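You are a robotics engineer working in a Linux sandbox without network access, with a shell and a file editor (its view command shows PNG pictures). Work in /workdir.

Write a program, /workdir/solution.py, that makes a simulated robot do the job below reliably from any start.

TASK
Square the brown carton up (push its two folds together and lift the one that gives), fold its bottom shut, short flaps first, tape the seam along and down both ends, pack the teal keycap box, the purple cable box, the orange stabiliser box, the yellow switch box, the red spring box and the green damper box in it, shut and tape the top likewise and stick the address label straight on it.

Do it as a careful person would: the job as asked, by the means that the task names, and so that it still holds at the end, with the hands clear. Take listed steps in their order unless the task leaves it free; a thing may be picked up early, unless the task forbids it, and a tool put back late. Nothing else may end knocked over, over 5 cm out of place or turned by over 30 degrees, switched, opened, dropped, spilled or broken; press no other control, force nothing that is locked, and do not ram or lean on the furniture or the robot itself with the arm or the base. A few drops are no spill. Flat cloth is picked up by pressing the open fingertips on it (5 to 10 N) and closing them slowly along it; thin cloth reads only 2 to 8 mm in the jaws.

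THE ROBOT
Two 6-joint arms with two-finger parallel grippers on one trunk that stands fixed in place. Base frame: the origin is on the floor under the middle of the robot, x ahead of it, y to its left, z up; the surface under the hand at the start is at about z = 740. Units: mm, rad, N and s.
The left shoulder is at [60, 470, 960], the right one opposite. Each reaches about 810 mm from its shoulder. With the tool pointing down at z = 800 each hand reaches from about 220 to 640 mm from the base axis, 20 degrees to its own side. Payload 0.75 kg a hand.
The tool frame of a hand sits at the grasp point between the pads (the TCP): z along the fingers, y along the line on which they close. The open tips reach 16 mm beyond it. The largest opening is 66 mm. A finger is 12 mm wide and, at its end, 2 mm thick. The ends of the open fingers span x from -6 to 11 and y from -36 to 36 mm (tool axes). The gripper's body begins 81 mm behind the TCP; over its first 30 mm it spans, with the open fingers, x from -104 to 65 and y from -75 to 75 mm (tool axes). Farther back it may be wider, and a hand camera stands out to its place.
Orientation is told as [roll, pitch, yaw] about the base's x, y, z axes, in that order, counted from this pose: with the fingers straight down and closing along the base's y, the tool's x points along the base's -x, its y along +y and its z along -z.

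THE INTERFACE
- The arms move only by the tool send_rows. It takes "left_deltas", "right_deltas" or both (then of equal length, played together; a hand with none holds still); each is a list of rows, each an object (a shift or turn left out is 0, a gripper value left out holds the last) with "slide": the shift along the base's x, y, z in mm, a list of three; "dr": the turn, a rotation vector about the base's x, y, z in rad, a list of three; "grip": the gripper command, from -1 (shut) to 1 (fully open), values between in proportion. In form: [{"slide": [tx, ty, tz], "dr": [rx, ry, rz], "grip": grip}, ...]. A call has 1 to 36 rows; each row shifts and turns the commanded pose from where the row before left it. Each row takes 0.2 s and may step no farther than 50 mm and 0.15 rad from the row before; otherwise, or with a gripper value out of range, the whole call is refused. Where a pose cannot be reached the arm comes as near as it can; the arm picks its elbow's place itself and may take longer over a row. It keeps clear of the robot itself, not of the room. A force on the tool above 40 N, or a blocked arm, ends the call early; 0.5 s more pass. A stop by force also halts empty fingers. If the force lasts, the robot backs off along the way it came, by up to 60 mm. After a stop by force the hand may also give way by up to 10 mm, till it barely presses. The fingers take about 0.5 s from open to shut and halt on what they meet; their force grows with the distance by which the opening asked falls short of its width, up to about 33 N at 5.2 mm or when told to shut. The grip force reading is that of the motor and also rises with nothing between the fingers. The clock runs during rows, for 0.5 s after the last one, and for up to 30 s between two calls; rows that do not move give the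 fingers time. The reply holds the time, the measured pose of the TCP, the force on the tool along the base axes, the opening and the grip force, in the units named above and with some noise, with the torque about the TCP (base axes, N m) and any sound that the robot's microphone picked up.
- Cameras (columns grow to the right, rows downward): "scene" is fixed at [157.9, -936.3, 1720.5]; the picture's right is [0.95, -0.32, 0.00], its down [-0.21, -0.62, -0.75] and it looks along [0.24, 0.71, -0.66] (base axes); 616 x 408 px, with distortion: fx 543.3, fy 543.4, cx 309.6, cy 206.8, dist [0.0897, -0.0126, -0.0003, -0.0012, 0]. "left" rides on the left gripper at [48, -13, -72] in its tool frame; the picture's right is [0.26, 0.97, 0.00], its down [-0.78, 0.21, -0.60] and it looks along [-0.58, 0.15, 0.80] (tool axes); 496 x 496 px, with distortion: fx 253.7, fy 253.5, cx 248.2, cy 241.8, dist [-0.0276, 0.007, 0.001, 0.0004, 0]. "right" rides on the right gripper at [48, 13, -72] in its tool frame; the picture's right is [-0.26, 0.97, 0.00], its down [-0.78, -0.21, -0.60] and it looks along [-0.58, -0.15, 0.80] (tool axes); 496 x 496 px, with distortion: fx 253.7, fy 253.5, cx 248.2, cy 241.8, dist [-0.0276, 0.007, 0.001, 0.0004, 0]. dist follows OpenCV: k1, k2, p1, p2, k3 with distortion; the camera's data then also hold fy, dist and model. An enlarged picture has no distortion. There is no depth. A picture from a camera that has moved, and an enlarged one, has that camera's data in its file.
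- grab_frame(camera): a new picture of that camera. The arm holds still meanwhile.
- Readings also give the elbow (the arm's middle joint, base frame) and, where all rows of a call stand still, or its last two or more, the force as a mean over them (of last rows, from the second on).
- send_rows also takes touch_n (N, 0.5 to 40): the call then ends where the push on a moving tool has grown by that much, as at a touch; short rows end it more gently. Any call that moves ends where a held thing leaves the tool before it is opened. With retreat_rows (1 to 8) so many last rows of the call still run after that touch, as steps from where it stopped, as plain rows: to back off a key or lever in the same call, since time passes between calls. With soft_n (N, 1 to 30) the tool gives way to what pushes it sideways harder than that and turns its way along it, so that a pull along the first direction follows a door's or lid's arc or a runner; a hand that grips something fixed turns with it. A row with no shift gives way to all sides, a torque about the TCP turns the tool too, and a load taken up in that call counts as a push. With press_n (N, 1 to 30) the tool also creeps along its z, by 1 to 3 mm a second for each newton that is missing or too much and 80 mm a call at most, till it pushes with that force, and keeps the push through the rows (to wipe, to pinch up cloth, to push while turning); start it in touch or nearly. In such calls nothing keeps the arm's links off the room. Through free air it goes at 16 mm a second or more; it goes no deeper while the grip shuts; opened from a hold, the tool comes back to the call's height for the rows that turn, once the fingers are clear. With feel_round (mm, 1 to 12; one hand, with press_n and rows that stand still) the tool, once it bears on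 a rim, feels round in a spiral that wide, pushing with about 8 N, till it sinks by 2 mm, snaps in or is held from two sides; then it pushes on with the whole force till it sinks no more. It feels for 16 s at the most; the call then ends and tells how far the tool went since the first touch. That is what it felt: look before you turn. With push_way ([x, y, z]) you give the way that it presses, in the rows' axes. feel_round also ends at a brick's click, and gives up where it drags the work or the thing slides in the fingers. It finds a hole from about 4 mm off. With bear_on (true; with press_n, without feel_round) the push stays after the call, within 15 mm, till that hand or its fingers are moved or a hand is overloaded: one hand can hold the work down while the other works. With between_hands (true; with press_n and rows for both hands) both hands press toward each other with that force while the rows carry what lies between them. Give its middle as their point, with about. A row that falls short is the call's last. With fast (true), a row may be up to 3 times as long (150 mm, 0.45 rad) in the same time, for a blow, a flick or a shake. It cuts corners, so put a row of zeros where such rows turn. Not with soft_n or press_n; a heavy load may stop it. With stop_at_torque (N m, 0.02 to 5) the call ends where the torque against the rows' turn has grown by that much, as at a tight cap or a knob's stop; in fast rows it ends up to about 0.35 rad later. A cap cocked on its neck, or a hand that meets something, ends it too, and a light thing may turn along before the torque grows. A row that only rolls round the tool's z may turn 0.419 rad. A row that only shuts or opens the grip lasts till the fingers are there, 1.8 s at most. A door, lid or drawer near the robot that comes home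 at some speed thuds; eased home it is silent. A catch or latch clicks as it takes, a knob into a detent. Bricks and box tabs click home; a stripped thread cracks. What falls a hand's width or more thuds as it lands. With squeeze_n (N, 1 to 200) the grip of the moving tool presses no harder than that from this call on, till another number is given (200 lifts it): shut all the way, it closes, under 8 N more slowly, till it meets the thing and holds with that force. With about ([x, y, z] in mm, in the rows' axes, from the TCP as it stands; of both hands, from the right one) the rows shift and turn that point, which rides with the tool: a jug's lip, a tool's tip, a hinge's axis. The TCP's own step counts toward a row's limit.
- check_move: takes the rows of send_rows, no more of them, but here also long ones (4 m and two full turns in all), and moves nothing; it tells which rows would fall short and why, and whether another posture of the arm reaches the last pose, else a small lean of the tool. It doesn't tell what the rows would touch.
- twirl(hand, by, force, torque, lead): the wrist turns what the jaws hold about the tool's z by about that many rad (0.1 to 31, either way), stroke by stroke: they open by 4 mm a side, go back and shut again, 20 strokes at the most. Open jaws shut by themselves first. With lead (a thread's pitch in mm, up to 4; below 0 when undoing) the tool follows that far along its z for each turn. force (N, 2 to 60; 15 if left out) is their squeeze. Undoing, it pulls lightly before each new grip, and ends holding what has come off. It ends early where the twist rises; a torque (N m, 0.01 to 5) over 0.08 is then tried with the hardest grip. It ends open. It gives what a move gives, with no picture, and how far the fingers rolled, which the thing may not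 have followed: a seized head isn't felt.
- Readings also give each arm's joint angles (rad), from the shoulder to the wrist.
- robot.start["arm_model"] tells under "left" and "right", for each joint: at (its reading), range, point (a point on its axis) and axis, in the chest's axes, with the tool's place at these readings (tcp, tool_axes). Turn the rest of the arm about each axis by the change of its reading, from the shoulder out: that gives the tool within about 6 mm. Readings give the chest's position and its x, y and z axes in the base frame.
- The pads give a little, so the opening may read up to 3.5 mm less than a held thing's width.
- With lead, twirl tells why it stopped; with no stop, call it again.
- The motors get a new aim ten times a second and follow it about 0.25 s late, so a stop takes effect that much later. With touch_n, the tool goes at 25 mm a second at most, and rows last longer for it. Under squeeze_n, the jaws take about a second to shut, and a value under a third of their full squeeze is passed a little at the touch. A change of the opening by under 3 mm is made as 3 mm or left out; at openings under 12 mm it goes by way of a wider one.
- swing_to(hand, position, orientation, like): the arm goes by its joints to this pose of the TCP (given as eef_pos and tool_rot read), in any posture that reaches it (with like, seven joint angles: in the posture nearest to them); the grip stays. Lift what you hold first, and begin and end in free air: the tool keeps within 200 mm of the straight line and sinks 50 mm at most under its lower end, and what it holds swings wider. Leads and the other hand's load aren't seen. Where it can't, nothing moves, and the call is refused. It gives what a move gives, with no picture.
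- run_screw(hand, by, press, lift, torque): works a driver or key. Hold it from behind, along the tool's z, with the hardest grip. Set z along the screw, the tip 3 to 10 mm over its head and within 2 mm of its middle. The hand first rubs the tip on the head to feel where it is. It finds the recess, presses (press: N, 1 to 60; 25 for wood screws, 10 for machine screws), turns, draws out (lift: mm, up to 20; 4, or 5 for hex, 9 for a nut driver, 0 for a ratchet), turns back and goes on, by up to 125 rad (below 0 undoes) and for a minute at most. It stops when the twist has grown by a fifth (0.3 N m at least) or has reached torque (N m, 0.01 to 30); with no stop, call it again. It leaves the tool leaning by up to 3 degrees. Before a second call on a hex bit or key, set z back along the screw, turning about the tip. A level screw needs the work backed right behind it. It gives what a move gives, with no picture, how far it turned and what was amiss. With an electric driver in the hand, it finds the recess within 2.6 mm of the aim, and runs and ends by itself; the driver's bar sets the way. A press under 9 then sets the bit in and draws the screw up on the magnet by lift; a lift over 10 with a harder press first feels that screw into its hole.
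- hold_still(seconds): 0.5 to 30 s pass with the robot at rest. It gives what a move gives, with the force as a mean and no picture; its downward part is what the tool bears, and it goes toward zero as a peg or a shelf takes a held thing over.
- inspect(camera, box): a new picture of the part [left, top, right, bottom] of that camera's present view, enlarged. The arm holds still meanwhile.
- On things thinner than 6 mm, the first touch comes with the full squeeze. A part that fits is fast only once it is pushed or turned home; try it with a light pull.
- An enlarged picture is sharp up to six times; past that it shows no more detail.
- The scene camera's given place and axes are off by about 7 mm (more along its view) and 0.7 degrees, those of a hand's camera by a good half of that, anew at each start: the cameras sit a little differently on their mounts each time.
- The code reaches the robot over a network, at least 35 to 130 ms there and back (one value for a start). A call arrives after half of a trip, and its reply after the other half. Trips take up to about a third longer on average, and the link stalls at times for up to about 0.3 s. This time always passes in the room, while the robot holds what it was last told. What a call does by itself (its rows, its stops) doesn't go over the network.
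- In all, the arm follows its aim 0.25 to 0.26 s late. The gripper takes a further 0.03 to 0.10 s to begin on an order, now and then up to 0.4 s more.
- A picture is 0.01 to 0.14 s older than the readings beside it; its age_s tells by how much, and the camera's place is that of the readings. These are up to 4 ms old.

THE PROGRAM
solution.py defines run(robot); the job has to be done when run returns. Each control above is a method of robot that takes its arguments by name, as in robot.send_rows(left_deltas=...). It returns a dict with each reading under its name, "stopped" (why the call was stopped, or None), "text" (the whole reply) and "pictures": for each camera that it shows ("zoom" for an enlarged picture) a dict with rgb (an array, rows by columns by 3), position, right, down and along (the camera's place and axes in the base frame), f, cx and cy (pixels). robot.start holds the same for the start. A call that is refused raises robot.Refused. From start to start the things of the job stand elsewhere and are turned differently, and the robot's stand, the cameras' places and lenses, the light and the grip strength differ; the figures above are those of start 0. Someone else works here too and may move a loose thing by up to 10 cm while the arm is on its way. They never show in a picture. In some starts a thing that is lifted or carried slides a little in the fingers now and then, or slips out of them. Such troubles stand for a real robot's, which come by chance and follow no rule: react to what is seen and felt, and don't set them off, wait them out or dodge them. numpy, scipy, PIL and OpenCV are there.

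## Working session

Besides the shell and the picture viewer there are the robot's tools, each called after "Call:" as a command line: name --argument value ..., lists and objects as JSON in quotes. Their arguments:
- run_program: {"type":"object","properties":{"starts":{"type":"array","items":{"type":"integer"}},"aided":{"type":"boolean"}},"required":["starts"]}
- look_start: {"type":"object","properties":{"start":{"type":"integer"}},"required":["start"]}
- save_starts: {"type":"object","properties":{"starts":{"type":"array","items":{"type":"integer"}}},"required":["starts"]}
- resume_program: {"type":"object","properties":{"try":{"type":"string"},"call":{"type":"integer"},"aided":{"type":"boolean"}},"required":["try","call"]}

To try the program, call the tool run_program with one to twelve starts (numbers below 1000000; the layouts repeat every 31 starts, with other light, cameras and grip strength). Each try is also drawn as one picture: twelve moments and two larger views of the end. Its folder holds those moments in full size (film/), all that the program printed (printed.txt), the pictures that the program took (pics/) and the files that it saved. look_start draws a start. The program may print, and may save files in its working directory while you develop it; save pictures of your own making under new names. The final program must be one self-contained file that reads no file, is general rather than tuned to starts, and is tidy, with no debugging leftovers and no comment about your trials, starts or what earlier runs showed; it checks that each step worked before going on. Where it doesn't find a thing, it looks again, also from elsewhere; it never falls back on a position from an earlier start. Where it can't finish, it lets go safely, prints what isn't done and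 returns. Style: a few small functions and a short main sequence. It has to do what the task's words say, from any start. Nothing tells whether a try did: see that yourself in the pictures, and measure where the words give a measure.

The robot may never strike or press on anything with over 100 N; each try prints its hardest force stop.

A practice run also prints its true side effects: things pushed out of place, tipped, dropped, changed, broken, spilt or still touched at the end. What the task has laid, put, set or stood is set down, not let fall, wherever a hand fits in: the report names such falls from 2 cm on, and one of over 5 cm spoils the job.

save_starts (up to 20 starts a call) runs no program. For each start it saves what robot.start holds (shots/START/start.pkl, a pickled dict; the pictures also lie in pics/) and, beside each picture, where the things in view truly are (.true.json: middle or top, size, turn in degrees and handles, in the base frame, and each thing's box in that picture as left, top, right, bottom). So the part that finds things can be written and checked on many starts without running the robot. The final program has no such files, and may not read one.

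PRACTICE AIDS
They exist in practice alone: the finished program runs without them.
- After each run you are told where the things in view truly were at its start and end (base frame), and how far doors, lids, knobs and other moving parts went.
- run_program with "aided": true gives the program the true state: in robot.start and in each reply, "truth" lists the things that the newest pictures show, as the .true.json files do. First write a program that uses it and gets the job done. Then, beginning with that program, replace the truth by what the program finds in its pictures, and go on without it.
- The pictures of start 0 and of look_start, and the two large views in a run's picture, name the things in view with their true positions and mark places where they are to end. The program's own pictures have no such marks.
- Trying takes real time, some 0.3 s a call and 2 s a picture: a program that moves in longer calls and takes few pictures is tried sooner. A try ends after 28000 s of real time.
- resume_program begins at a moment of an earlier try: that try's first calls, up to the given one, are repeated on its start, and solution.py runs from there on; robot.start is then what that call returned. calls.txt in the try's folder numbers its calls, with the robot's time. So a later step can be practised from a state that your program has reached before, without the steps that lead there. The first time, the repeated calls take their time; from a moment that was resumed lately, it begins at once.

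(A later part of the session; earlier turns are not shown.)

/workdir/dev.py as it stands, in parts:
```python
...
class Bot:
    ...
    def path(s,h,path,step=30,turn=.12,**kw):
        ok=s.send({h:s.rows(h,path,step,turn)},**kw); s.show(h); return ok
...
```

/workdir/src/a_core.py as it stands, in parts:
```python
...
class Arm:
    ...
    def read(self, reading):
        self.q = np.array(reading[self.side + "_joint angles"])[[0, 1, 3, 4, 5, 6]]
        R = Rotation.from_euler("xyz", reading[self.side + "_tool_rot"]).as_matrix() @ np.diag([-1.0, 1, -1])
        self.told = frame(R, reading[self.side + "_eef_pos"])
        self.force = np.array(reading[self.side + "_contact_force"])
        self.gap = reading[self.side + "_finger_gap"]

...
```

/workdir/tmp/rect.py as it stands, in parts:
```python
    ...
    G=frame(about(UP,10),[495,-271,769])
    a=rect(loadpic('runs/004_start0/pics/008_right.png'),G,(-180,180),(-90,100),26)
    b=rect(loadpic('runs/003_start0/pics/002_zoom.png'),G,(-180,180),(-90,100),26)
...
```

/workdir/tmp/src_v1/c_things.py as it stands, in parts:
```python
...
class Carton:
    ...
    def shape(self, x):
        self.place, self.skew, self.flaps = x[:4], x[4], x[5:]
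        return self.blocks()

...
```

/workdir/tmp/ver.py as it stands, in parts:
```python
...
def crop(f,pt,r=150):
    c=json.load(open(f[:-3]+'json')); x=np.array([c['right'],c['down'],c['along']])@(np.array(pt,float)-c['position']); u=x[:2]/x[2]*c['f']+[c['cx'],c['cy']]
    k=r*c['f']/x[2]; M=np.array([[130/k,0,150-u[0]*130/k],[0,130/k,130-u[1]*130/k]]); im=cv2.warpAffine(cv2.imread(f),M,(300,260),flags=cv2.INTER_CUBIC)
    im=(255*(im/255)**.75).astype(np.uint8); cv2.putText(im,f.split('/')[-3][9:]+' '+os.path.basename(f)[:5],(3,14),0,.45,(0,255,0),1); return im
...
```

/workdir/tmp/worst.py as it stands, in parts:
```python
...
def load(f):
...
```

View /workdir/tmp/m.png

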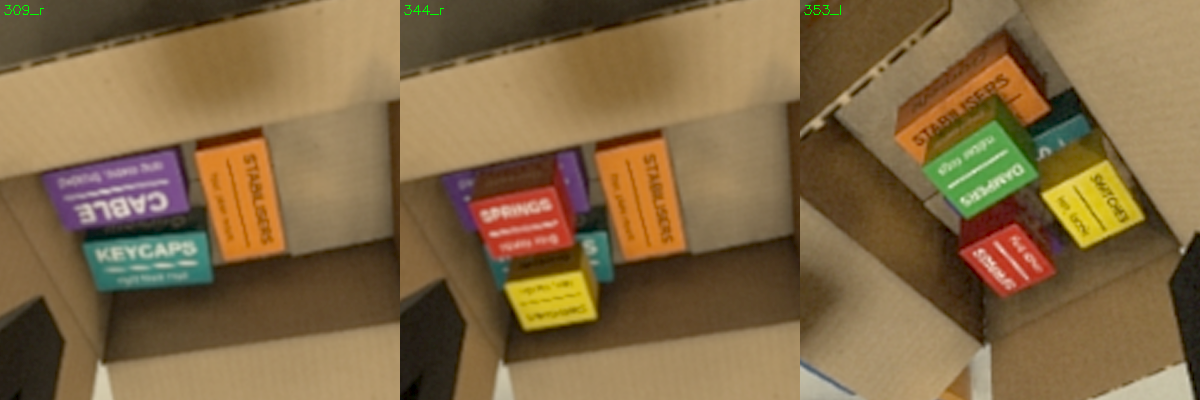

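Call:
run_program --starts '[314,321,323,325,332,335,402,348,399,341,357,361]'

```text
start 314: the program ran to its end; ended at 990 s after 393 calls; force stops 0; side effects: none; picture: runs/118_start314/film.png
truly, at the start (base frame, mm): teal keycap box middle [323.0, 316.0, 758.0], turned 137.0 degrees; brown carton inside top [277.0, 110.0, 823.0], turned -81.0 degrees; purple cable box middle [444.0, 320.0, 758.0], turned -85.0 degrees; orange stabiliser box middle [585.0, 220.0, 758.0], turned -176.0 degrees; yellow switch box middle [511.0, 508.0, 758.0], turned 147.0 degrees; red spring box middle [429.0, 425.0, 758.0], turned 167.0 degrees; green damper box middle [524.0, 395.0, 758.0], turned -41.0 degrees; address label middle [482.0, -417.0, 815.0], turned -90.0 degrees; brown carton back bottom flap middle [256.0, -55.0, 751.0], turned to 0.0 degrees (shut 90.0, open 0.0); brown carton back wall middle [343.0, -41.0, 751.0], turned to 178.0 degrees (shut 90.0, open 0.0); brown carton front bottom flap middle [231.0, 103.0, 742.0], turned to 0.0 degrees (shut 90.0, open 0.0); brown carton left bottom flap middle [229.0, 138.0, 748.0], turned to 0.0 degrees (shut 90.0, open 0.0); brown carton back top flap middle [431.0, -27.0, 751.0], turned to 0.0 degrees (shut 90.0, open 0.0); brown carton left wall middle [313.0, 152.0, 748.0], turned to 2.0 degrees (shut 90.0, open 0.0); brown carton front top flap middle [406.0, 131.0, 742.0], turned to 0.0 degrees (shut 90.0, open 0.0); brown carton left top flap middle [397.0, 165.0, 748.0], turned to 0.0 degrees (shut 90.0, open 0.0)
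truly, at the end (base frame, mm): brown carton middle [337.0, -55.0, 790.0], turned 163.0 degrees; address label middle [371.0, -22.0, 840.0], turned -108.0 degrees; label feeder middle [510.0, -416.0, 777.0], turned -90.0 degrees; blue tape gun middle [423.0, -263.0, 769.0], turned 9.0 degrees
truly, parts that move: brown carton back bottom flap turns from 90 (shut) to 0 (open) degrees: 0 at the start, -2.4 to 90.3 on the way, 90 at the end; brown carton back wall turns from 90 (shut) to 0 (open) degrees: 178 at the start, 45 to 178 on the way, 90.6 at the end; brown carton front bottom flap turns from 90 (shut) to 0 (open) degrees: 0 at the start, -1.5 to 90.3 on the way, 90 at the end; brown carton left bottom flap turns from 90 (shut) to 0 (open) degrees: 0 at the start, 0 to 148.7 on the way, 89.7 at the end; brown carton back top flap turns from 90 (shut) to 0 (open) degrees: 0 at the start, -95.4 to 90.3 on the way, 90 at the end; brown carton left wall turns from 90 (shut) to 0 (open) degrees: 2 at the start, 2 to 97.3 on the way, 89.4 at the end; brown carton front top flap turns from 90 (shut) to 0 (open) degrees: 0 at the start, -100.4 to 90.3 on the way, 90.1 at the end; brown carton left top flap turns from 90 (shut) to 0 (open) degrees: 0 at the start, -2.8 to 99.9 on the way, 89.8 at the end
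Mishap: the purple thing has been moved
The carton is packed, taped and labelled.

start 321: the program ran to its end; ended at 1337 s after 531 calls; force stops 0; side effects: none; picture: runs/118_start321/film.png
truly, at the start (base frame, mm): brown carton middle [440.0, 119.0, 742.0], turned -67.0 degrees; teal keycap box middle [396.0, 337.0, 758.0], turned -174.0 degrees; brown carton inside top [401.0, 103.0, 823.0], turned -67.0 degrees; purple cable box middle [319.0, 488.0, 758.0], turned -114.0 degrees; orange stabiliser box middle [622.0, 347.0, 758.0], turned -147.0 degrees; yellow switch box middle [623.0, 446.0, 758.0], turned 172.0 degrees; red spring box middle [601.0, 232.0, 758.0], turned -76.0 degrees; green damper box middle [513.0, 427.0, 758.0], turned -63.0 degrees; address label middle [373.0, -375.0, 815.0], turned -81.0 degrees; brown carton front bottom flap middle [358.0, 84.0, 742.0], turned to 0.0 degrees (shut 90.0, open 0.0); brown carton left bottom flap middle [348.0, 118.0, 748.0], turned to 0.0 degrees (shut 90.0, open 0.0); brown carton left wall middle [426.0, 152.0, 748.0], turned to 2.0 degrees (shut 90.0, open 0.0); brown carton back bottom flap middle [421.0, -63.0, 751.0], turned to 0.0 degrees (shut 90.0, open 0.0); brown carton left top flap middle [504.0, 185.0, 748.0], turned to 0.0 degrees (shut 90.0, open 0.0); brown carton right bottom flap middle [439.0, -93.0, 745.0], turned to -0.0 degrees (shut 90.0, open 0.0); brown carton back wall middle [503.0, -27.0, 751.0], turned to 178.0 degrees (shut 90.0, open 0.0)
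truly, at the end (base frame, mm): brown carton middle [340.0, -45.0, 790.0], turned 159.0 degrees; address label middle [374.0, -8.0, 840.0], turned -111.0 degrees; label feeder middle [398.0, -371.0, 777.0], turned -81.0 degrees
truly, parts that move: brown carton front bottom flap turns from 90 (shut) to 0 (open) degrees: 0 at the start, 0 to 90.3 on the way, 90 at the end; brown carton left bottom flap turns from 90 (shut) to 0 (open) degrees: 0 at the start, 0 to 149 on the way, 89.7 at the end; brown carton left wall turns from 90 (shut) to 0 (open) degrees: 2 at the start, 2 to 96.9 on the way, 87.6 at the end; brown carton back bottom flap turns from 90 (shut) to 0 (open) degrees: 0 at the start, -2.2 to 90.3 on the way, 90 at the end; brown carton left top flap turns from 90 (shut) to 0 (open) degrees: 0 at the start, -0.1 to 99.9 on the way, 89.8 at the end; brown carton right bottom flap turns from 90 (shut) to 0 (open) degrees: -0 at the start, -0 to 149.2 on the way, 89.7 at the end; brown carton back wall turns from 90 (shut) to 0 (open) degrees: 178 at the start, 45 to 178 on the way, 92.4 at the end; brown carton front top flap turns from 90 (shut) to 0 (open) degrees: 0 at the start, -99.7 to 90.3 on the way, 90.1 at the end
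Mishap: the teal thing has been moved
Mishap: the tape does not end on the near wall
Mishap: the tape does not end on the near wall
Mishap: the tape does not end on the near wall
The carton is packed, taped and labelled.

start 323: the program ran to its end; ended at 949 s after 359 calls; force stops 0; side effects: none; picture: runs/118_start323/film.png
truly, at the start (base frame, mm): brown carton middle [401.0, 7.0, 742.0], turned -79.0 degrees; teal keycap box middle [380.0, 252.0, 758.0], turned -84.0 degrees; brown carton inside top [359.0, 0.0, 823.0], turned -79.0 degrees; purple cable box middle [369.0, 403.0, 758.0], turned 115.0 degrees; orange stabiliser box middle [607.0, 263.0, 758.0], turned -126.0 degrees; yellow switch box middle [511.0, 309.0, 758.0], turned 151.0 degrees; red spring box middle [533.0, 415.0, 758.0], turned -70.0 degrees; green damper box middle [618.0, 371.0, 758.0], turned -49.0 degrees; address label middle [568.0, -482.0, 815.0], turned -76.0 degrees; brown carton left bottom flap middle [311.0, 26.0, 748.0], turned to 0.0 degrees (shut 90.0, open 0.0); brown carton front bottom flap middle [313.0, -9.0, 742.0], turned to 0.0 degrees (shut 90.0, open 0.0); brown carton left wall middle [394.0, 42.0, 748.0], turned to 2.0 degrees (shut 90.0, open 0.0); brown carton back bottom flap middle [342.0, -166.0, 751.0], turned to 0.0 degrees (shut 90.0, open 0.0); brown carton back wall middle [430.0, -150.0, 751.0], turned to 178.0 degrees (shut 90.0, open 0.0); brown carton left top flap middle [478.0, 57.0, 748.0], turned to 0.0 degrees (shut 90.0, open 0.0); brown carton front top flap middle [488.0, 24.0, 742.0], turned to 0.0 degrees (shut 90.0, open 0.0)
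truly, at the end (base frame, mm): brown carton middle [335.0, -57.0, 790.0], turned 158.0 degrees; address label middle [369.0, -22.0, 840.0], turned -111.0 degrees
truly, parts that move: brown carton left bottom flap turns from 90 (shut) to 0 (open) degrees: 0 at the start, 0 to 149.6 on the way, 89.7 at the end; brown carton front bottom flap turns from 90 (shut) to 0 (open) degrees: 0 at the start, 0 to 90.3 on the way, 90 at the end; brown carton left wall turns from 90 (shut) to 0 (open) degrees: 2 at the start, 2 to 96.7 on the way, 87.6 at the end; brown carton back bottom flap turns from 90 (shut) to 0 (open) degrees: 0 at the start, -2 to 90.3 on the way, 90 at the end; brown carton back wall turns from 90 (shut) to 0 (open) degrees: 178 at the start, 45 to 178 on the way, 92.4 at the end; brown carton left top flap turns from 90 (shut) to 0 (open) degrees: 0 at the start, -1.7 to 101 on the way, 89.9 at the end; brown carton front top flap turns from 90 (shut) to 0 (open) degrees: 0 at the start, -95.3 to 90.3 on the way, 90.2 at the end; brown carton back top flap turns from 90 (shut) to 0 (open) degrees: 0 at the start, -97.3 to 90.3 on the way, 90 at the end
The carton is packed, taped and labelled.

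start 325: the program ran to its end; ended at 1021 s after 389 calls; force stops 0; side effects: none; picture: runs/118_start325/film.png
truly, at the start (base frame, mm): brown carton middle [337.0, 50.0, 742.0], turned -80.0 degrees; teal keycap box middle [364.0, 450.0, 758.0], turned -78.0 degrees; brown carton inside top [295.0, 43.0, 823.0], turned -80.0 degrees; purple cable box middle [413.0, 315.0, 758.0], turned 62.0 degrees; orange stabiliser box middle [583.0, -22.0, 758.0], turned -175.0 degrees; yellow switch box middle [597.0, 218.0, 758.0], turned -54.0 degrees; red spring box middle [318.0, 301.0, 758.0], turned 35.0 degrees; green damper box middle [477.0, 453.0, 758.0], turned 51.0 degrees; address label middle [395.0, -432.0, 815.0], turned -69.0 degrees; brown carton front bottom flap middle [249.0, 35.0, 742.0], turned to 0.0 degrees (shut 90.0, open 0.0); brown carton left bottom flap middle [247.0, 70.0, 748.0], turned to 0.0 degrees (shut 90.0, open 0.0); brown carton left wall middle [331.0, 84.0, 748.0], turned to 2.0 degrees (shut 90.0, open 0.0); brown carton back bottom flap middle [275.0, -123.0, 751.0], turned to 0.0 degrees (shut 90.0, open 0.0); brown carton back wall middle [363.0, -108.0, 751.0], turned to 178.0 degrees (shut 90.0, open 0.0); brown carton left top flap middle [415.0, 98.0, 748.0], turned to 0.0 degrees (shut 90.0, open 0.0); brown carton front top flap middle [424.0, 64.0, 742.0], turned to 0.0 degrees (shut 90.0, open 0.0)
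truly, at the end (base frame, mm): brown carton middle [340.0, -51.0, 790.0], turned 155.0 degrees; address label middle [380.0, -21.0, 840.0], turned -115.0 degrees; label feeder middle [419.0, -423.0, 777.0], turned -69.0 degrees; blue tape gun middle [468.0, -292.0, 769.0], turned -12.0 degrees
truly, parts that move: brown carton front bottom flap turns from 90 (shut) to 0 (open) degrees: 0 at the start, 0 to 90.3 on the way, 90 at the end; brown carton left bottom flap turns from 90 (shut) to 0 (open) degrees: 0 at the start, 0 to 149 on the way, 89.7 at the end; brown carton left wall turns from 90 (shut) to 0 (open) degrees: 2 at the start, 2 to 96.5 on the way, 87.6 at the end; brown carton back bottom flap turns from 90 (shut) to 0 (open) degrees: 0 at the start, -1.5 to 90.3 on the way, 90 at the end; brown carton back wall turns from 90 (shut) to 0 (open) degrees: 178 at the start, 45 to 178 on the way, 92.4 at the end; brown carton left top flap turns from 90 (shut) to 0 (open) degrees: 0 at the start, 0 to 100 on the way, 89.7 at the end; brown carton front top flap turns from 90 (shut) to 0 (open) degrees: 0 at the start, -97.2 to 90.3 on the way, 89.9 at the end; brown carton back top flap turns from 90 (shut) to 0 (open) degrees: 0 at the start, -97.7 to 90.3 on the way, 89.6 at the end
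The carton is packed, taped and labelled.

start 332: the program ran to its end; ended at 1010 s after 391 calls; force stops 0; side effects: none; picture: runs/118_start332/film.png
truly, at the start (base frame, mm): brown carton middle [476.0, 90.0, 742.0], turned -90.0 degrees; teal keycap box middle [396.0, 305.0, 758.0], turned -86.0 degrees; purple cable box middle [683.0, 295.0, 758.0], turned 152.0 degrees; orange stabiliser box middle [554.0, 335.0, 758.0], turned -169.0 degrees; yellow switch box middle [450.0, 494.0, 758.0], turned -175.0 degrees; red spring box middle [579.0, 240.0, 758.0], turned 17.0 degrees; green damper box middle [632.0, 474.0, 758.0], turned -75.0 degrees; address label middle [561.0, -400.0, 815.0], turned -90.0 degrees; brown carton back bottom flap middle [387.0, -70.0, 751.0], turned to 0.0 degrees (shut 90.0, open 0.0); brown carton back wall middle [476.0, -70.0, 751.0], turned to 178.0 degrees (shut 90.0, open 0.0); brown carton front bottom flap middle [387.0, 90.0, 742.0], turned to 0.0 degrees (shut 90.0, open 0.0); brown carton left bottom flap middle [391.0, 125.0, 748.0], turned to 0.0 degrees (shut 90.0, open 0.0); brown carton left wall middle [476.0, 125.0, 748.0], turned to 2.0 degrees (shut 90.0, open 0.0); brown carton back top flap middle [565.0, -70.0, 751.0], turned to 0.0 degrees (shut 90.0, open 0.0); brown carton front top flap middle [565.0, 90.0, 742.0], turned to 0.0 degrees (shut 90.0, open 0.0); brown carton left top flap middle [561.0, 125.0, 748.0], turned to 0.0 degrees (shut 90.0, open 0.0)
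truly, at the end (base frame, mm): brown carton middle [332.0, -40.0, 790.0], turned 157.0 degrees; address label middle [368.0, -9.0, 840.0], turned -112.0 degrees
truly, parts that move: brown carton back bottom flap turns from 90 (shut) to 0 (open) degrees: 0 at the start, -2.3 to 90.3 on the way, 90 at the end; brown carton back wall turns from 90 (shut) to 0 (open) degrees: 178 at the start, 45 to 178 on the way, 92.4 at the end; brown carton front bottom flap turns from 90 (shut) to 0 (open) degrees: 0 at the start, 0 to 90.3 on the way, 90 at the end; brown carton left bottom flap turns from 90 (shut) to 0 (open) degrees: 0 at the start, 0 to 148.8 on the way, 89.7 at the end; brown carton left wall turns from 90 (shut) to 0 (open) degrees: 2 at the start, 2 to 97.1 on the way, 87.6 at the end; brown carton back top flap turns from 90 (shut) to 0 (open) degrees: 0 at the start, -97.2 to 90.3 on the way, 90.1 at the end; brown carton front top flap turns from 90 (shut) to 0 (open) degrees: 0 at the start, -97.1 to 90.3 on the way, 90.3 at the end; brown carton left top flap turns from 90 (shut) to 0 (open) degrees: 0 at the start, -1 to 99.9 on the way, 90 at the end
The carton is packed, taped and labelled.

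start 335: the program ran to its end; ended at 1192 s after 462 calls; force stops 0; side effects: none; picture: runs/118_start335/film.png
truly, at the start (base frame, mm): brown carton middle [387.0, -7.0, 742.0], turned -68.0 degrees; teal keycap box middle [454.0, 225.0, 758.0], turned 108.0 degrees; brown carton inside top [349.0, -23.0, 823.0], turned -68.0 degrees; purple cable box middle [575.0, 10.0, 758.0], turned -68.0 degrees; orange stabiliser box middle [310.0, 263.0, 758.0], turned -106.0 degrees; yellow switch box middle [614.0, 154.0, 758.0], turned 4.0 degrees; red spring box middle [399.0, 331.0, 758.0], turned -6.0 degrees; green damper box middle [610.0, 247.0, 758.0], turned -53.0 degrees; address label middle [585.0, -523.0, 815.0], turned -77.0 degrees; brown carton front bottom flap middle [305.0, -41.0, 742.0], turned to 0.0 degrees (shut 90.0, open 0.0); brown carton left bottom flap middle [296.0, -7.0, 748.0], turned to 0.0 degrees (shut 90.0, open 0.0); brown carton left wall middle [374.0, 26.0, 748.0], turned to 2.0 degrees (shut 90.0, open 0.0); brown carton back bottom flap middle [366.0, -188.0, 751.0], turned to 0.0 degrees (shut 90.0, open 0.0); brown carton back wall middle [448.0, -155.0, 751.0], turned to 178.0 degrees (shut 90.0, open 0.0); brown carton left top flap middle [453.0, 58.0, 748.0], turned to 0.0 degrees (shut 90.0, open 0.0); brown carton front top flap middle [470.0, 27.0, 742.0], turned to 0.0 degrees (shut 90.0, open 0.0)
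truly, at the end (base frame, mm): brown carton middle [346.0, -49.0, 790.0], turned 158.0 degrees; address label middle [384.0, -17.0, 840.0], turned -112.0 degrees; blue tape gun middle [430.0, -374.0, 769.0], turned -5.0 degrees
truly, parts that move: brown carton front bottom flap turns from 90 (shut) to 0 (open) degrees: 0 at the start, 0 to 90.3 on the way, 90 at the end; brown carton left bottom flap turns from 90 (shut) to 0 (open) degrees: 0 at the start, 0 to 149 on the way, 89.7 at the end; brown carton left wall turns from 90 (shut) to 0 (open) degrees: 2 at the start, 2 to 96.9 on the way, 87.6 at the end; brown carton back bottom flap turns from 90 (shut) to 0 (open) degrees: 0 at the start, -2.3 to 90.3 on the way, 90 at the end; brown carton back wall turns from 90 (shut) to 0 (open) degrees: 178 at the start, 45 to 178 on the way, 92.4 at the end; brown carton left top flap turns from 90 (shut) to 0 (open) degrees: 0 at the start, 0 to 99.9 on the way, 89.9 at the end; brown carton front top flap turns from 90 (shut) to 0 (open) degrees: 0 at the start, -98.5 to 90.3 on the way, 90.2 at the end; brown carton back top flap turns from 90 (shut) to 0 (open) degrees: 0 at the start, -95.8 to 90.3 on the way, 90.1 at the end
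Mishap: the tape does not end on the near wall
The carton is packed, taped and labelled.

start 402: the program ran to its end; ended at 1036 s after 423 calls; force stops 0; side effects: none; picture: runs/118_start402/film.png
truly, at the start (base frame, mm): brown carton middle [456.0, 85.0, 742.0], turned -86.0 degrees; teal keycap box middle [375.0, 269.0, 758.0], turned -9.0 degrees; brown carton inside top [414.0, 82.0, 823.0], turned -86.0 degrees; purple cable box middle [651.0, 231.0, 758.0], turned 115.0 degrees; orange stabiliser box middle [547.0, 261.0, 758.0], turned -1.0 degrees; yellow switch box middle [697.0, 404.0, 758.0], turned -2.0 degrees; red spring box middle [541.0, 370.0, 758.0], turned -39.0 degrees; green damper box middle [444.0, 361.0, 758.0], turned 109.0 degrees; address label middle [622.0, -411.0, 815.0], turned -101.0 degrees; brown carton back bottom flap middle [377.0, -80.0, 751.0], turned to 0.0 degrees (shut 90.0, open 0.0); palm cover middle [591.0, 615.0, 752.0], turned -95.0 degrees; brown carton left wall middle [454.0, 120.0, 748.0], turned to 2.0 degrees (shut 90.0, open 0.0); brown carton right bottom flap middle [383.0, -115.0, 745.0], turned to -0.0 degrees (shut 90.0, open 0.0); brown carton front bottom flap middle [367.0, 79.0, 742.0], turned to 0.0 degrees (shut 90.0, open 0.0); brown carton left bottom flap middle [369.0, 115.0, 748.0], turned to 0.0 degrees (shut 90.0, open 0.0); brown carton left top flap middle [539.0, 125.0, 748.0], turned to 0.0 degrees (shut 90.0, open 0.0)
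truly, at the end (base frame, mm): brown carton middle [356.0, -67.0, 790.0], turned 157.0 degrees; address label middle [398.0, -38.0, 840.0], turned -113.0 degrees
truly, parts that move: brown carton back bottom flap turns from 90 (shut) to 0 (open) degrees: 0 at the start, -0.1 to 90.3 on the way, 90 at the end; brown carton left wall turns from 90 (shut) to 0 (open) degrees: 2 at the start, 2 to 104.9 on the way, 87.6 at the end; brown carton right bottom flap turns from 90 (shut) to 0 (open) degrees: -0 at the start, -0 to 147.1 on the way, 89.7 at the end; brown carton front bottom flap turns from 90 (shut) to 0 (open) degrees: 0 at the start, 0 to 90.3 on the way, 90 at the end; brown carton left bottom flap turns from 90 (shut) to 0 (open) degrees: 0 at the start, -1.4 to 148.5 on the way, 89.7 at the end; brown carton left top flap turns from 90 (shut) to 0 (open) degrees: 0 at the start, -1.3 to 100 on the way, 89.9 at the end; brown carton right wall turns from 90 (shut) to 0 (open) degrees: 2 at the start, 2 to 135 on the way, 87.6 at the end; brown carton back wall turns from 90 (shut) to 0 (open) degrees: 178 at the start, 45 to 178 on the way, 92.4 at the end
Mishap: the fingers missed the flap
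The carton is packed, taped and labelled.

start 348: the program ran to its end; ended at 1017 s after 408 calls; force stops 0; side effects: none; picture: runs/118_start348/film.png
truly, at the start (base frame, mm): brown carton middle [461.0, 85.0, 742.0], turned -93.0 degrees; teal keycap box middle [363.0, 301.0, 758.0], turned 54.0 degrees; brown carton inside top [419.0, 87.0, 823.0], turned -93.0 degrees; purple cable box middle [485.0, 293.0, 758.0], turned 18.0 degrees; orange stabiliser box middle [662.0, 217.0, 758.0], turned 53.0 degrees; yellow switch box middle [504.0, 447.0, 758.0], turned -92.0 degrees; red spring box middle [359.0, 440.0, 758.0], turned -173.0 degrees; green damper box middle [619.0, 432.0, 758.0], turned 0.0 degrees; address label middle [453.0, -418.0, 815.0], turned -86.0 degrees; brown carton back bottom flap middle [364.0, -70.0, 751.0], turned to 0.0 degrees (shut 90.0, open 0.0); brown carton front bottom flap middle [373.0, 89.0, 742.0], turned to 0.0 degrees (shut 90.0, open 0.0); brown carton left bottom flap middle [378.0, 124.0, 748.0], turned to 0.0 degrees (shut 90.0, open 0.0); brown carton back wall middle [453.0, -75.0, 751.0], turned to 178.0 degrees (shut 90.0, open 0.0); brown carton left wall middle [463.0, 120.0, 748.0], turned to 2.0 degrees (shut 90.0, open 0.0); brown carton back top flap middle [541.0, -80.0, 751.0], turned to 0.0 degrees (shut 90.0, open 0.0); brown carton front top flap middle [550.0, 80.0, 742.0], turned to 0.0 degrees (shut 90.0, open 0.0)
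truly, at the end (base frame, mm): brown carton middle [342.0, -55.0, 790.0], turned 157.0 degrees; address label middle [379.0, -24.0, 840.0], turned -113.0 degrees; label feeder middle [481.0, -416.0, 777.0], turned -86.0 degrees
truly, parts that move: brown carton back bottom flap turns from 90 (shut) to 0 (open) degrees: 0 at the start, -1.7 to 90.3 on the way, 90 at the end; brown carton front bottom flap turns from 90 (shut) to 0 (open) degrees: 0 at the start, 0 to 90.3 on the way, 90 at the end; brown carton left bottom flap turns from 90 (shut) to 0 (open) degrees: 0 at the start, 0 to 149.2 on the way, 89.7 at the end; brown carton back wall turns from 90 (shut) to 0 (open) degrees: 178 at the start, 45 to 178 on the way, 92.4 at the end; brown carton left wall turns from 90 (shut) to 0 (open) degrees: 2 at the start, 2 to 96.8 on the way, 87.6 at the end; brown carton back top flap turns from 90 (shut) to 0 (open) degrees: 0 at the start, -97.2 to 90.3 on the way, 90.1 at the end; brown carton front top flap turns from 90 (shut) to 0 (open) degrees: 0 at the start, -99.3 to 90.3 on the way, 90.2 at the end; brown carton left top flap turns from 90 (shut) to 0 (open) degrees: 0 at the start, -0.6 to 100 on the way, 89.9 at the end
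The carton is packed, taped and labelled.

start 399: the program ran to its end; ended at 998 s after 384 calls; force stops 0; side effects: none; picture: runs/118_start399/film.png
truly, at the start (base frame, mm): brown carton middle [467.0, 133.0, 742.0], turned -82.0 degrees; teal keycap box middle [456.0, 323.0, 758.0], turned -104.0 degrees; brown carton inside top [425.0, 127.0, 823.0], turned -82.0 degrees; purple cable box middle [501.0, 482.0, 758.0], turned -109.0 degrees; orange stabiliser box middle [617.0, 473.0, 758.0], turned 70.0 degrees; yellow switch box middle [407.0, 524.0, 758.0], turned 102.0 degrees; red spring box middle [666.0, 342.0, 758.0], turned 72.0 degrees; green damper box middle [576.0, 333.0, 758.0], turned -73.0 degrees; address label middle [672.0, -391.0, 815.0], turned -74.0 degrees; brown carton back bottom flap middle [401.0, -38.0, 751.0], turned to 0.0 degrees (shut 90.0, open 0.0); brown carton front bottom flap middle [379.0, 121.0, 742.0], turned to 0.0 degrees (shut 90.0, open 0.0); brown carton right bottom flap middle [410.0, -72.0, 745.0], turned to -0.0 degrees (shut 90.0, open 0.0); brown carton left bottom flap middle [378.0, 156.0, 748.0], turned to 0.0 degrees (shut 90.0, open 0.0); brown carton back wall middle [489.0, -25.0, 751.0], turned to 178.0 degrees (shut 90.0, open 0.0); brown carton right wall middle [494.0, -60.0, 745.0], turned to 2.0 degrees (shut 90.0, open 0.0); brown carton left wall middle [462.0, 168.0, 748.0], turned to 2.0 degrees (shut 90.0, open 0.0)
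truly, at the end (base frame, mm): brown carton middle [349.0, -48.0, 790.0], turned 153.0 degrees; address label middle [391.0, -21.0, 840.0], turned -117.0 degrees
truly, parts that move: brown carton back bottom flap turns from 90 (shut) to 0 (open) degrees: 0 at the start, -2 to 90.3 on the way, 90 at the end; brown carton front bottom flap turns from 90 (shut) to 0 (open) degrees: 0 at the start, 0 to 90.3 on the way, 90 at the end; brown carton right bottom flap turns from 90 (shut) to 0 (open) degrees: -0 at the start, -0 to 149.5 on the way, 89.7 at the end; brown carton left bottom flap turns from 90 (shut) to 0 (open) degrees: 0 at the start, 0 to 148.4 on the way, 89.7 at the end; brown carton back wall turns from 90 (shut) to 0 (open) degrees: 178 at the start, 45 to 178 on the way, 92.4 at the end; brown carton right wall turns from 90 (shut) to 0 (open) degrees: 2 at the start, 2 to 135 on the way, 87.6 at the end; brown carton left wall turns from 90 (shut) to 0 (open) degrees: 2 at the start, 2 to 97.3 on the way, 87.6 at the end; brown carton left top flap turns from 90 (shut) to 0 (open) degrees: 0 at the start, 0 to 100 on the way, 89.8 at the end
Mishap: stopped in row 7 (right hand): the held thing left the tool
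The carton is packed, taped and labelled.

start 341: the program ran to its end; ended at 984 s after 387 calls; force stops 0; side effects: none; picture: runs/118_start341/film.png
truly, at the start (base frame, mm): brown carton middle [476.0, 90.0, 742.0], turned -90.0 degrees; teal keycap box middle [350.0, 297.0, 758.0], turned -171.0 degrees; brown carton inside top [434.0, 90.0, 823.0], turned -90.0 degrees; purple cable box middle [675.0, 276.0, 758.0], turned -111.0 degrees; orange stabiliser box middle [565.0, 276.0, 758.0], turned -35.0 degrees; yellow switch box middle [327.0, 436.0, 758.0], turned 49.0 degrees; red spring box middle [566.0, 486.0, 758.0], turned 163.0 degrees; green damper box middle [657.0, 169.0, 758.0], turned -115.0 degrees; address label middle [561.0, -400.0, 815.0], turned -90.0 degrees; brown carton back bottom flap middle [387.0, -70.0, 751.0], turned to 0.0 degrees (shut 90.0, open 0.0); brown carton front bottom flap middle [387.0, 90.0, 742.0], turned to 0.0 degrees (shut 90.0, open 0.0); brown carton left bottom flap middle [391.0, 125.0, 748.0], turned to 0.0 degrees (shut 90.0, open 0.0); brown carton back wall middle [476.0, -70.0, 751.0], turned to 178.0 degrees (shut 90.0, open 0.0); brown carton left wall middle [476.0, 125.0, 748.0], turned to 2.0 degrees (shut 90.0, open 0.0); brown carton back top flap middle [565.0, -70.0, 751.0], turned to 0.0 degrees (shut 90.0, open 0.0); brown carton front top flap middle [565.0, 90.0, 742.0], turned to 0.0 degrees (shut 90.0, open 0.0)
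truly, at the end (base frame, mm): brown carton middle [340.0, -55.0, 790.0], turned 158.0 degrees; address label middle [382.0, -22.0, 840.0], turned -112.0 degrees
truly, parts that move: brown carton back bottom flap turns from 90 (shut) to 0 (open) degrees: 0 at the start, -2.5 to 90.3 on the way, 90 at the end; brown carton front bottom flap turns from 90 (shut) to 0 (open) degrees: 0 at the start, 0 to 90.3 on the way, 90 at the end; brown carton left bottom flap turns from 90 (shut) to 0 (open) degrees: 0 at the start, 0 to 148.6 on the way, 89.7 at the end; brown carton back wall turns from 90 (shut) to 0 (open) degrees: 178 at the start, 45 to 178 on the way, 92.4 at the end; brown carton left wall turns from 90 (shut) to 0 (open) degrees: 2 at the start, 2 to 97.5 on the way, 87.6 at the end; brown carton back top flap turns from 90 (shut) to 0 (open) degrees: 0 at the start, -95.4 to 90.3 on the way, 90.1 at the end; brown carton front top flap turns from 90 (shut) to 0 (open) degrees: 0 at the start, -98.9 to 90.3 on the way, 90.2 at the end; brown carton left top flap turns from 90 (shut) to 0 (open) degrees: 0 at the start, -1.9 to 99.9 on the way, 89.9 at the end
The carton is packed, taped and labelled.

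start 357: the program ran to its end; ended at 957 s after 374 calls; force stops 0; side effects: none; picture: runs/118_start357/film.png
truly, at the start (base frame, mm): brown carton middle [476.0, 90.0, 742.0], turned -90.0 degrees; teal keycap box middle [443.0, 306.0, 758.0], turned 32.0 degrees; brown carton inside top [434.0, 90.0, 823.0], turned -90.0 degrees; purple cable box middle [676.0, 466.0, 758.0], turned -111.0 degrees; orange stabiliser box middle [613.0, 286.0, 758.0], turned -70.0 degrees; yellow switch box middle [385.0, 484.0, 758.0], turned 132.0 degrees; red spring box middle [323.0, 397.0, 758.0], turned -177.0 degrees; green damper box middle [573.0, 428.0, 758.0], turned -62.0 degrees; address label middle [561.0, -400.0, 815.0], turned -90.0 degrees; brown carton back bottom flap middle [387.0, -70.0, 751.0], turned to 0.0 degrees (shut 90.0, open 0.0); brown carton front bottom flap middle [387.0, 90.0, 742.0], turned to 0.0 degrees (shut 90.0, open 0.0); brown carton left bottom flap middle [391.0, 125.0, 748.0], turned to 0.0 degrees (shut 90.0, open 0.0); brown carton right bottom flap middle [391.0, -105.0, 745.0], turned to -0.0 degrees (shut 90.0, open 0.0); brown carton back wall middle [476.0, -70.0, 751.0], turned to 178.0 degrees (shut 90.0, open 0.0); brown carton left wall middle [476.0, 125.0, 748.0], turned to 2.0 degrees (shut 90.0, open 0.0); brown carton right wall middle [476.0, -105.0, 745.0], turned to 2.0 degrees (shut 90.0, open 0.0)
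truly, at the end (base frame, mm): brown carton middle [343.0, -51.0, 790.0], turned 156.0 degrees; address label middle [381.0, -23.0, 840.0], turned -114.0 degrees
truly, parts that move: brown carton back bottom flap turns from 90 (shut) to 0 (open) degrees: 0 at the start, -1.9 to 90.3 on the way, 90 at the end; brown carton front bottom flap turns from 90 (shut) to 0 (open) degrees: 0 at the start, 0 to 90.3 on the way, 90 at the end; brown carton left bottom flap turns from 90 (shut) to 0 (open) degrees: 0 at the start, 0 to 149.1 on the way, 89.7 at the end; brown carton right bottom flap turns from 90 (shut) to 0 (open) degrees: -0 at the start, -0 to 149.5 on the way, 89.7 at the end; brown carton back wall turns from 90 (shut) to 0 (open) degrees: 178 at the start, 45 to 178 on the way, 92.4 at the end; brown carton left wall turns from 90 (shut) to 0 (open) degrees: 2 at the start, 2 to 97.1 on the way, 87.6 at the end; brown carton right wall turns from 90 (shut) to 0 (open) degrees: 2 at the start, 2 to 135 on the way, 87.6 at the end; brown carton left top flap turns from 90 (shut) to 0 (open) degrees: 0 at the start, 0 to 100.1 on the way, 89.9 at the end
The carton is packed, taped and labelled.

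start 361: the program ran to its end; ended at 1024 s after 400 calls; force stops 0; side effects: none; picture: runs/118_start361/film.png
truly, at the start (base frame, mm): brown carton middle [449.0, 211.0, 742.0], turned -97.0 degrees; teal keycap box middle [322.0, 424.0, 758.0], turned 151.0 degrees; brown carton inside top [408.0, 216.0, 823.0], turned -97.0 degrees; purple cable box middle [452.0, 508.0, 758.0], turned 168.0 degrees; orange stabiliser box middle [681.0, 502.0, 758.0], turned -174.0 degrees; yellow switch box middle [452.0, 590.0, 758.0], turned -33.0 degrees; red spring box middle [658.0, 410.0, 758.0], turned -45.0 degrees; green damper box middle [441.0, 397.0, 758.0], turned 152.0 degrees; address label middle [607.0, -336.0, 815.0], turned -73.0 degrees; brown carton back bottom flap middle [341.0, 63.0, 751.0], turned to 0.0 degrees (shut 90.0, open 0.0); brown carton back wall middle [429.0, 52.0, 751.0], turned to 178.0 degrees (shut 90.0, open 0.0); brown carton front bottom flap middle [361.0, 222.0, 742.0], turned to 0.0 degrees (shut 90.0, open 0.0); brown carton back top flap middle [518.0, 41.0, 751.0], turned to 0.0 degrees (shut 90.0, open 0.0); brown carton left bottom flap middle [370.0, 256.0, 748.0], turned to 0.0 degrees (shut 90.0, open 0.0); blue tape gun middle [469.0, -170.0, 769.0], turned 9.0 degrees; brown carton left wall middle [454.0, 246.0, 748.0], turned to 2.0 degrees (shut 90.0, open 0.0)
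truly, at the end (base frame, mm): brown carton middle [342.0, -63.0, 790.0], turned 162.0 degrees; address label middle [375.0, -27.0, 840.0], turned -108.0 degrees
truly, parts that move: brown carton back bottom flap turns from 90 (shut) to 0 (open) degrees: 0 at the start, -2.3 to 90.3 on the way, 90 at the end; brown carton back wall turns from 90 (shut) to 0 (open) degrees: 178 at the start, 45 to 178 on the way, 90.9 at the end; brown carton front bottom flap turns from 90 (shut) to 0 (open) degrees: 0 at the start, 0 to 90.3 on the way, 90 at the end; brown carton back top flap turns from 90 (shut) to 0 (open) degrees: 0 at the start, -95.8 to 90.3 on the way, 90.1 at the end; brown carton left bottom flap turns from 90 (shut) to 0 (open) degrees: 0 at the start, 0 to 148.8 on the way, 89.7 at the end; brown carton left wall turns from 90 (shut) to 0 (open) degrees: 2 at the start, 2 to 96.8 on the way, 89.1 at the end; brown carton left top flap turns from 90 (shut) to 0 (open) degrees: 0 at the start, 0 to 99.8 on the way, 90 at the end; brown carton right bottom flap turns from 90 (shut) to 0 (open) degrees: -0 at the start, -0 to 149.1 on the way, 89.8 at the end
The carton is packed, taped and labelled.
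```

```bash
cd /workdir; cat > tmp/ver2.py <<'E'
import cv2,glob,numpy as np,sys,json,os
exec(open('/workdir/tmp/ver.py').read().split('rows=[]')[0])
def final(d):
    c=json.load(open(d+'pics/000_scene.json')); im=cv2.imread(sorted(glob.glob(d+'film/*.png'))[-1])
    x=np.array([c['right'],c['down'],c['along']])@(np.array([364,20,790.])-c['position']); u=(x[:2]/x[2]*c['f']+[c['cx'],c['cy']])*im.shape[1]/616; k=165*c['f']/x[2]*im.shape[1]/616
    M=np.array([[130/k,0,150-u[0]*130/k],[0,130/k,130-u[1]*130/k]]); return (255*(cv2.warpAffine(im,M,(300,260),flags=cv2.INTER_CUBIC)/255)**.55).astype(np.uint8)
rows=[]
for run in sys.argv[1:]:
    d=f'/workdir/runs/{run}/'; fs=sorted(glob.glob(d+'pics/*.png')); n=[int(os.path.basename(f)[:3]) for f in fs]; L=['left' in f for f in fs]
    tp=[i for i in range(1,len(fs)) if L[i] and L[i-1] and n[i]==n[i-1]+1]; a,b=tp[0],tp[-1]
    def green(i):
        h=cv2.cvtColor(crop(fs[i],(364,26,800),120),cv2.COLOR_BGR2HSV); return min(((h[...,0]>40)&(h[...,0]<80)&(h[...,1]>100)).sum(),((h[...,0]>21)&(h[...,0]<32)&(h[...,1]>170)).sum())
    pairs=[i-1 for i in range(a+1,b) if L[i-1] and not L[i] and n[i]-n[i-1]<=3]; full=max(pairs,key=green)
    rows.append(np.hstack([crop(fs[a],(380,-15,880),170),crop(fs[full],(364,26,800),120),crop(fs[b],(364,26,820),170),crop(fs[-1],(364,26,820)),final(d)]))
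cv2.imwrite('/workdir/tmp/m.png',np.vstack(rows))
E
python3 tmp/ver2.py 118_start314 118_start321 118_start323 118_start325 118_start332 118_start335; cp tmp/m.png tmp/m1.png; python3 tmp/ver2.py 118_start402 118_start348 118_start399 118_start341 118_start357 118_start361; cp tmp/m.png tmp/m2.png; for s in 321 335 399; do ls runs/118_start$s/pics/*.png | xargs -n1 basename | sed 's/eft.png//;s/ight.png//' | tr '\n' ' '; echo; echo; done
```

```text
000_l 000_r 000_scene.png 002_l 003_r 006_l 007_r 009_l 010_r 013_l 014_r 016_l 017_r 020_l 021_r 023_l 024_r 028_l 030_l 038_l 050_l 053_r 067_l 070_r 084_l 086_r 098_l 100_r 110_l 112_r 125_l 127_r 136_l 138_r 140_r 143_r 149_r 156_r 158_r 163_r 165_l 171_r 191_l 192_l 196_r 210_l 212_r 221_l 223_r 225_l 227_l 231_l 233_r 235_l 237_l 243_r 245_l 252_l 254_l 260_r 262_l 269_l 271_l 277_r 279_l 286_l 288_l 294_r 296_l 302_l 305_l 311_l 317_l 319_l 325_r 328_l 334_l 336_l 342_r 344_l 351_l 353_r 370_l 372_r 374_r 376_r 381_r 383_l 388_r 412_r 418_l 420_r 422_r 424_r 429_r 431_l 437_r 460_r 466_l 468_r 470_r 472_r 478_r 480_l 485_r 508_r 514_l 516_r 518_r 520_r 526_r 528_l 533_r 551_l 552_l 555_r 562_r 564_r 573_l 587_l 

000_l 000_r 000_scene.png 002_l 003_r 006_l 007_r 009_l 010_r 013_l 014_r 016_l 017_r 020_l 021_r 023_l 024_r 028_l 030_l 038_l 046_l 048_l 056_l 068_l 070_r 083_l 086_r 098_l 101_r 113_l 115_r 124_l 126_r 139_l 141_r 149_l 152_r 154_r 156_r 162_r 164_l 169_r 189_l 190_l 194_r 207_l 210_r 219_l 221_r 223_l 225_l 231_r 235_l 241_l 243_l 249_r 252_l 259_l 261_l 268_l 274_l 276_l 282_r 284_l 291_l 293_l 299_l 306_l 308_l 314_r 316_l 322_l 324_l 331_r 333_l 339_l 341_l 347_l 354_l 356_l 362_r 364_l 370_l 372_r 389_l 391_r 393_r 395_r 400_r 403_l 408_r 431_r 437_l 439_r 442_r 444_r 449_r 451_l 453_l 458_r 476_l 477_l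 480_r 488_r 490_r 498_l 513_l 

000_l 000_r 000_scene.png 002_l 003_r 006_l 007_r 009_l 010_r 013_l 014_r 016_l 017_r 020_l 021_r 023_l 024_r 028_l 030_l 038_l 051_l 054_r 068_l 071_r 085_l 087_r 099_l 102_r 111_l 114_r 126_l 128_r 137_l 139_r 142_r 144_r 150_l 153_r 155_r 157_r 159_r 165_r 167_l 172_r 192_l 193_l 197_r 211_l 213_r 222_l 224_r 226_l 228_l 235_r 237_l 243_l 245_l 252_r 254_l 260_l 262_l 269_r 271_l 277_l 279_l 286_r 288_l 294_l 296_l 303_l 309_l 311_l 317_r 319_l 326_l 328_l 334_r 336_l 342_l 344_r 361_l 363_r 366_r 368_r 373_r 375_l 380_r 398_l 399_l 403_r 410_r 412_r 421_l 436_l 
```

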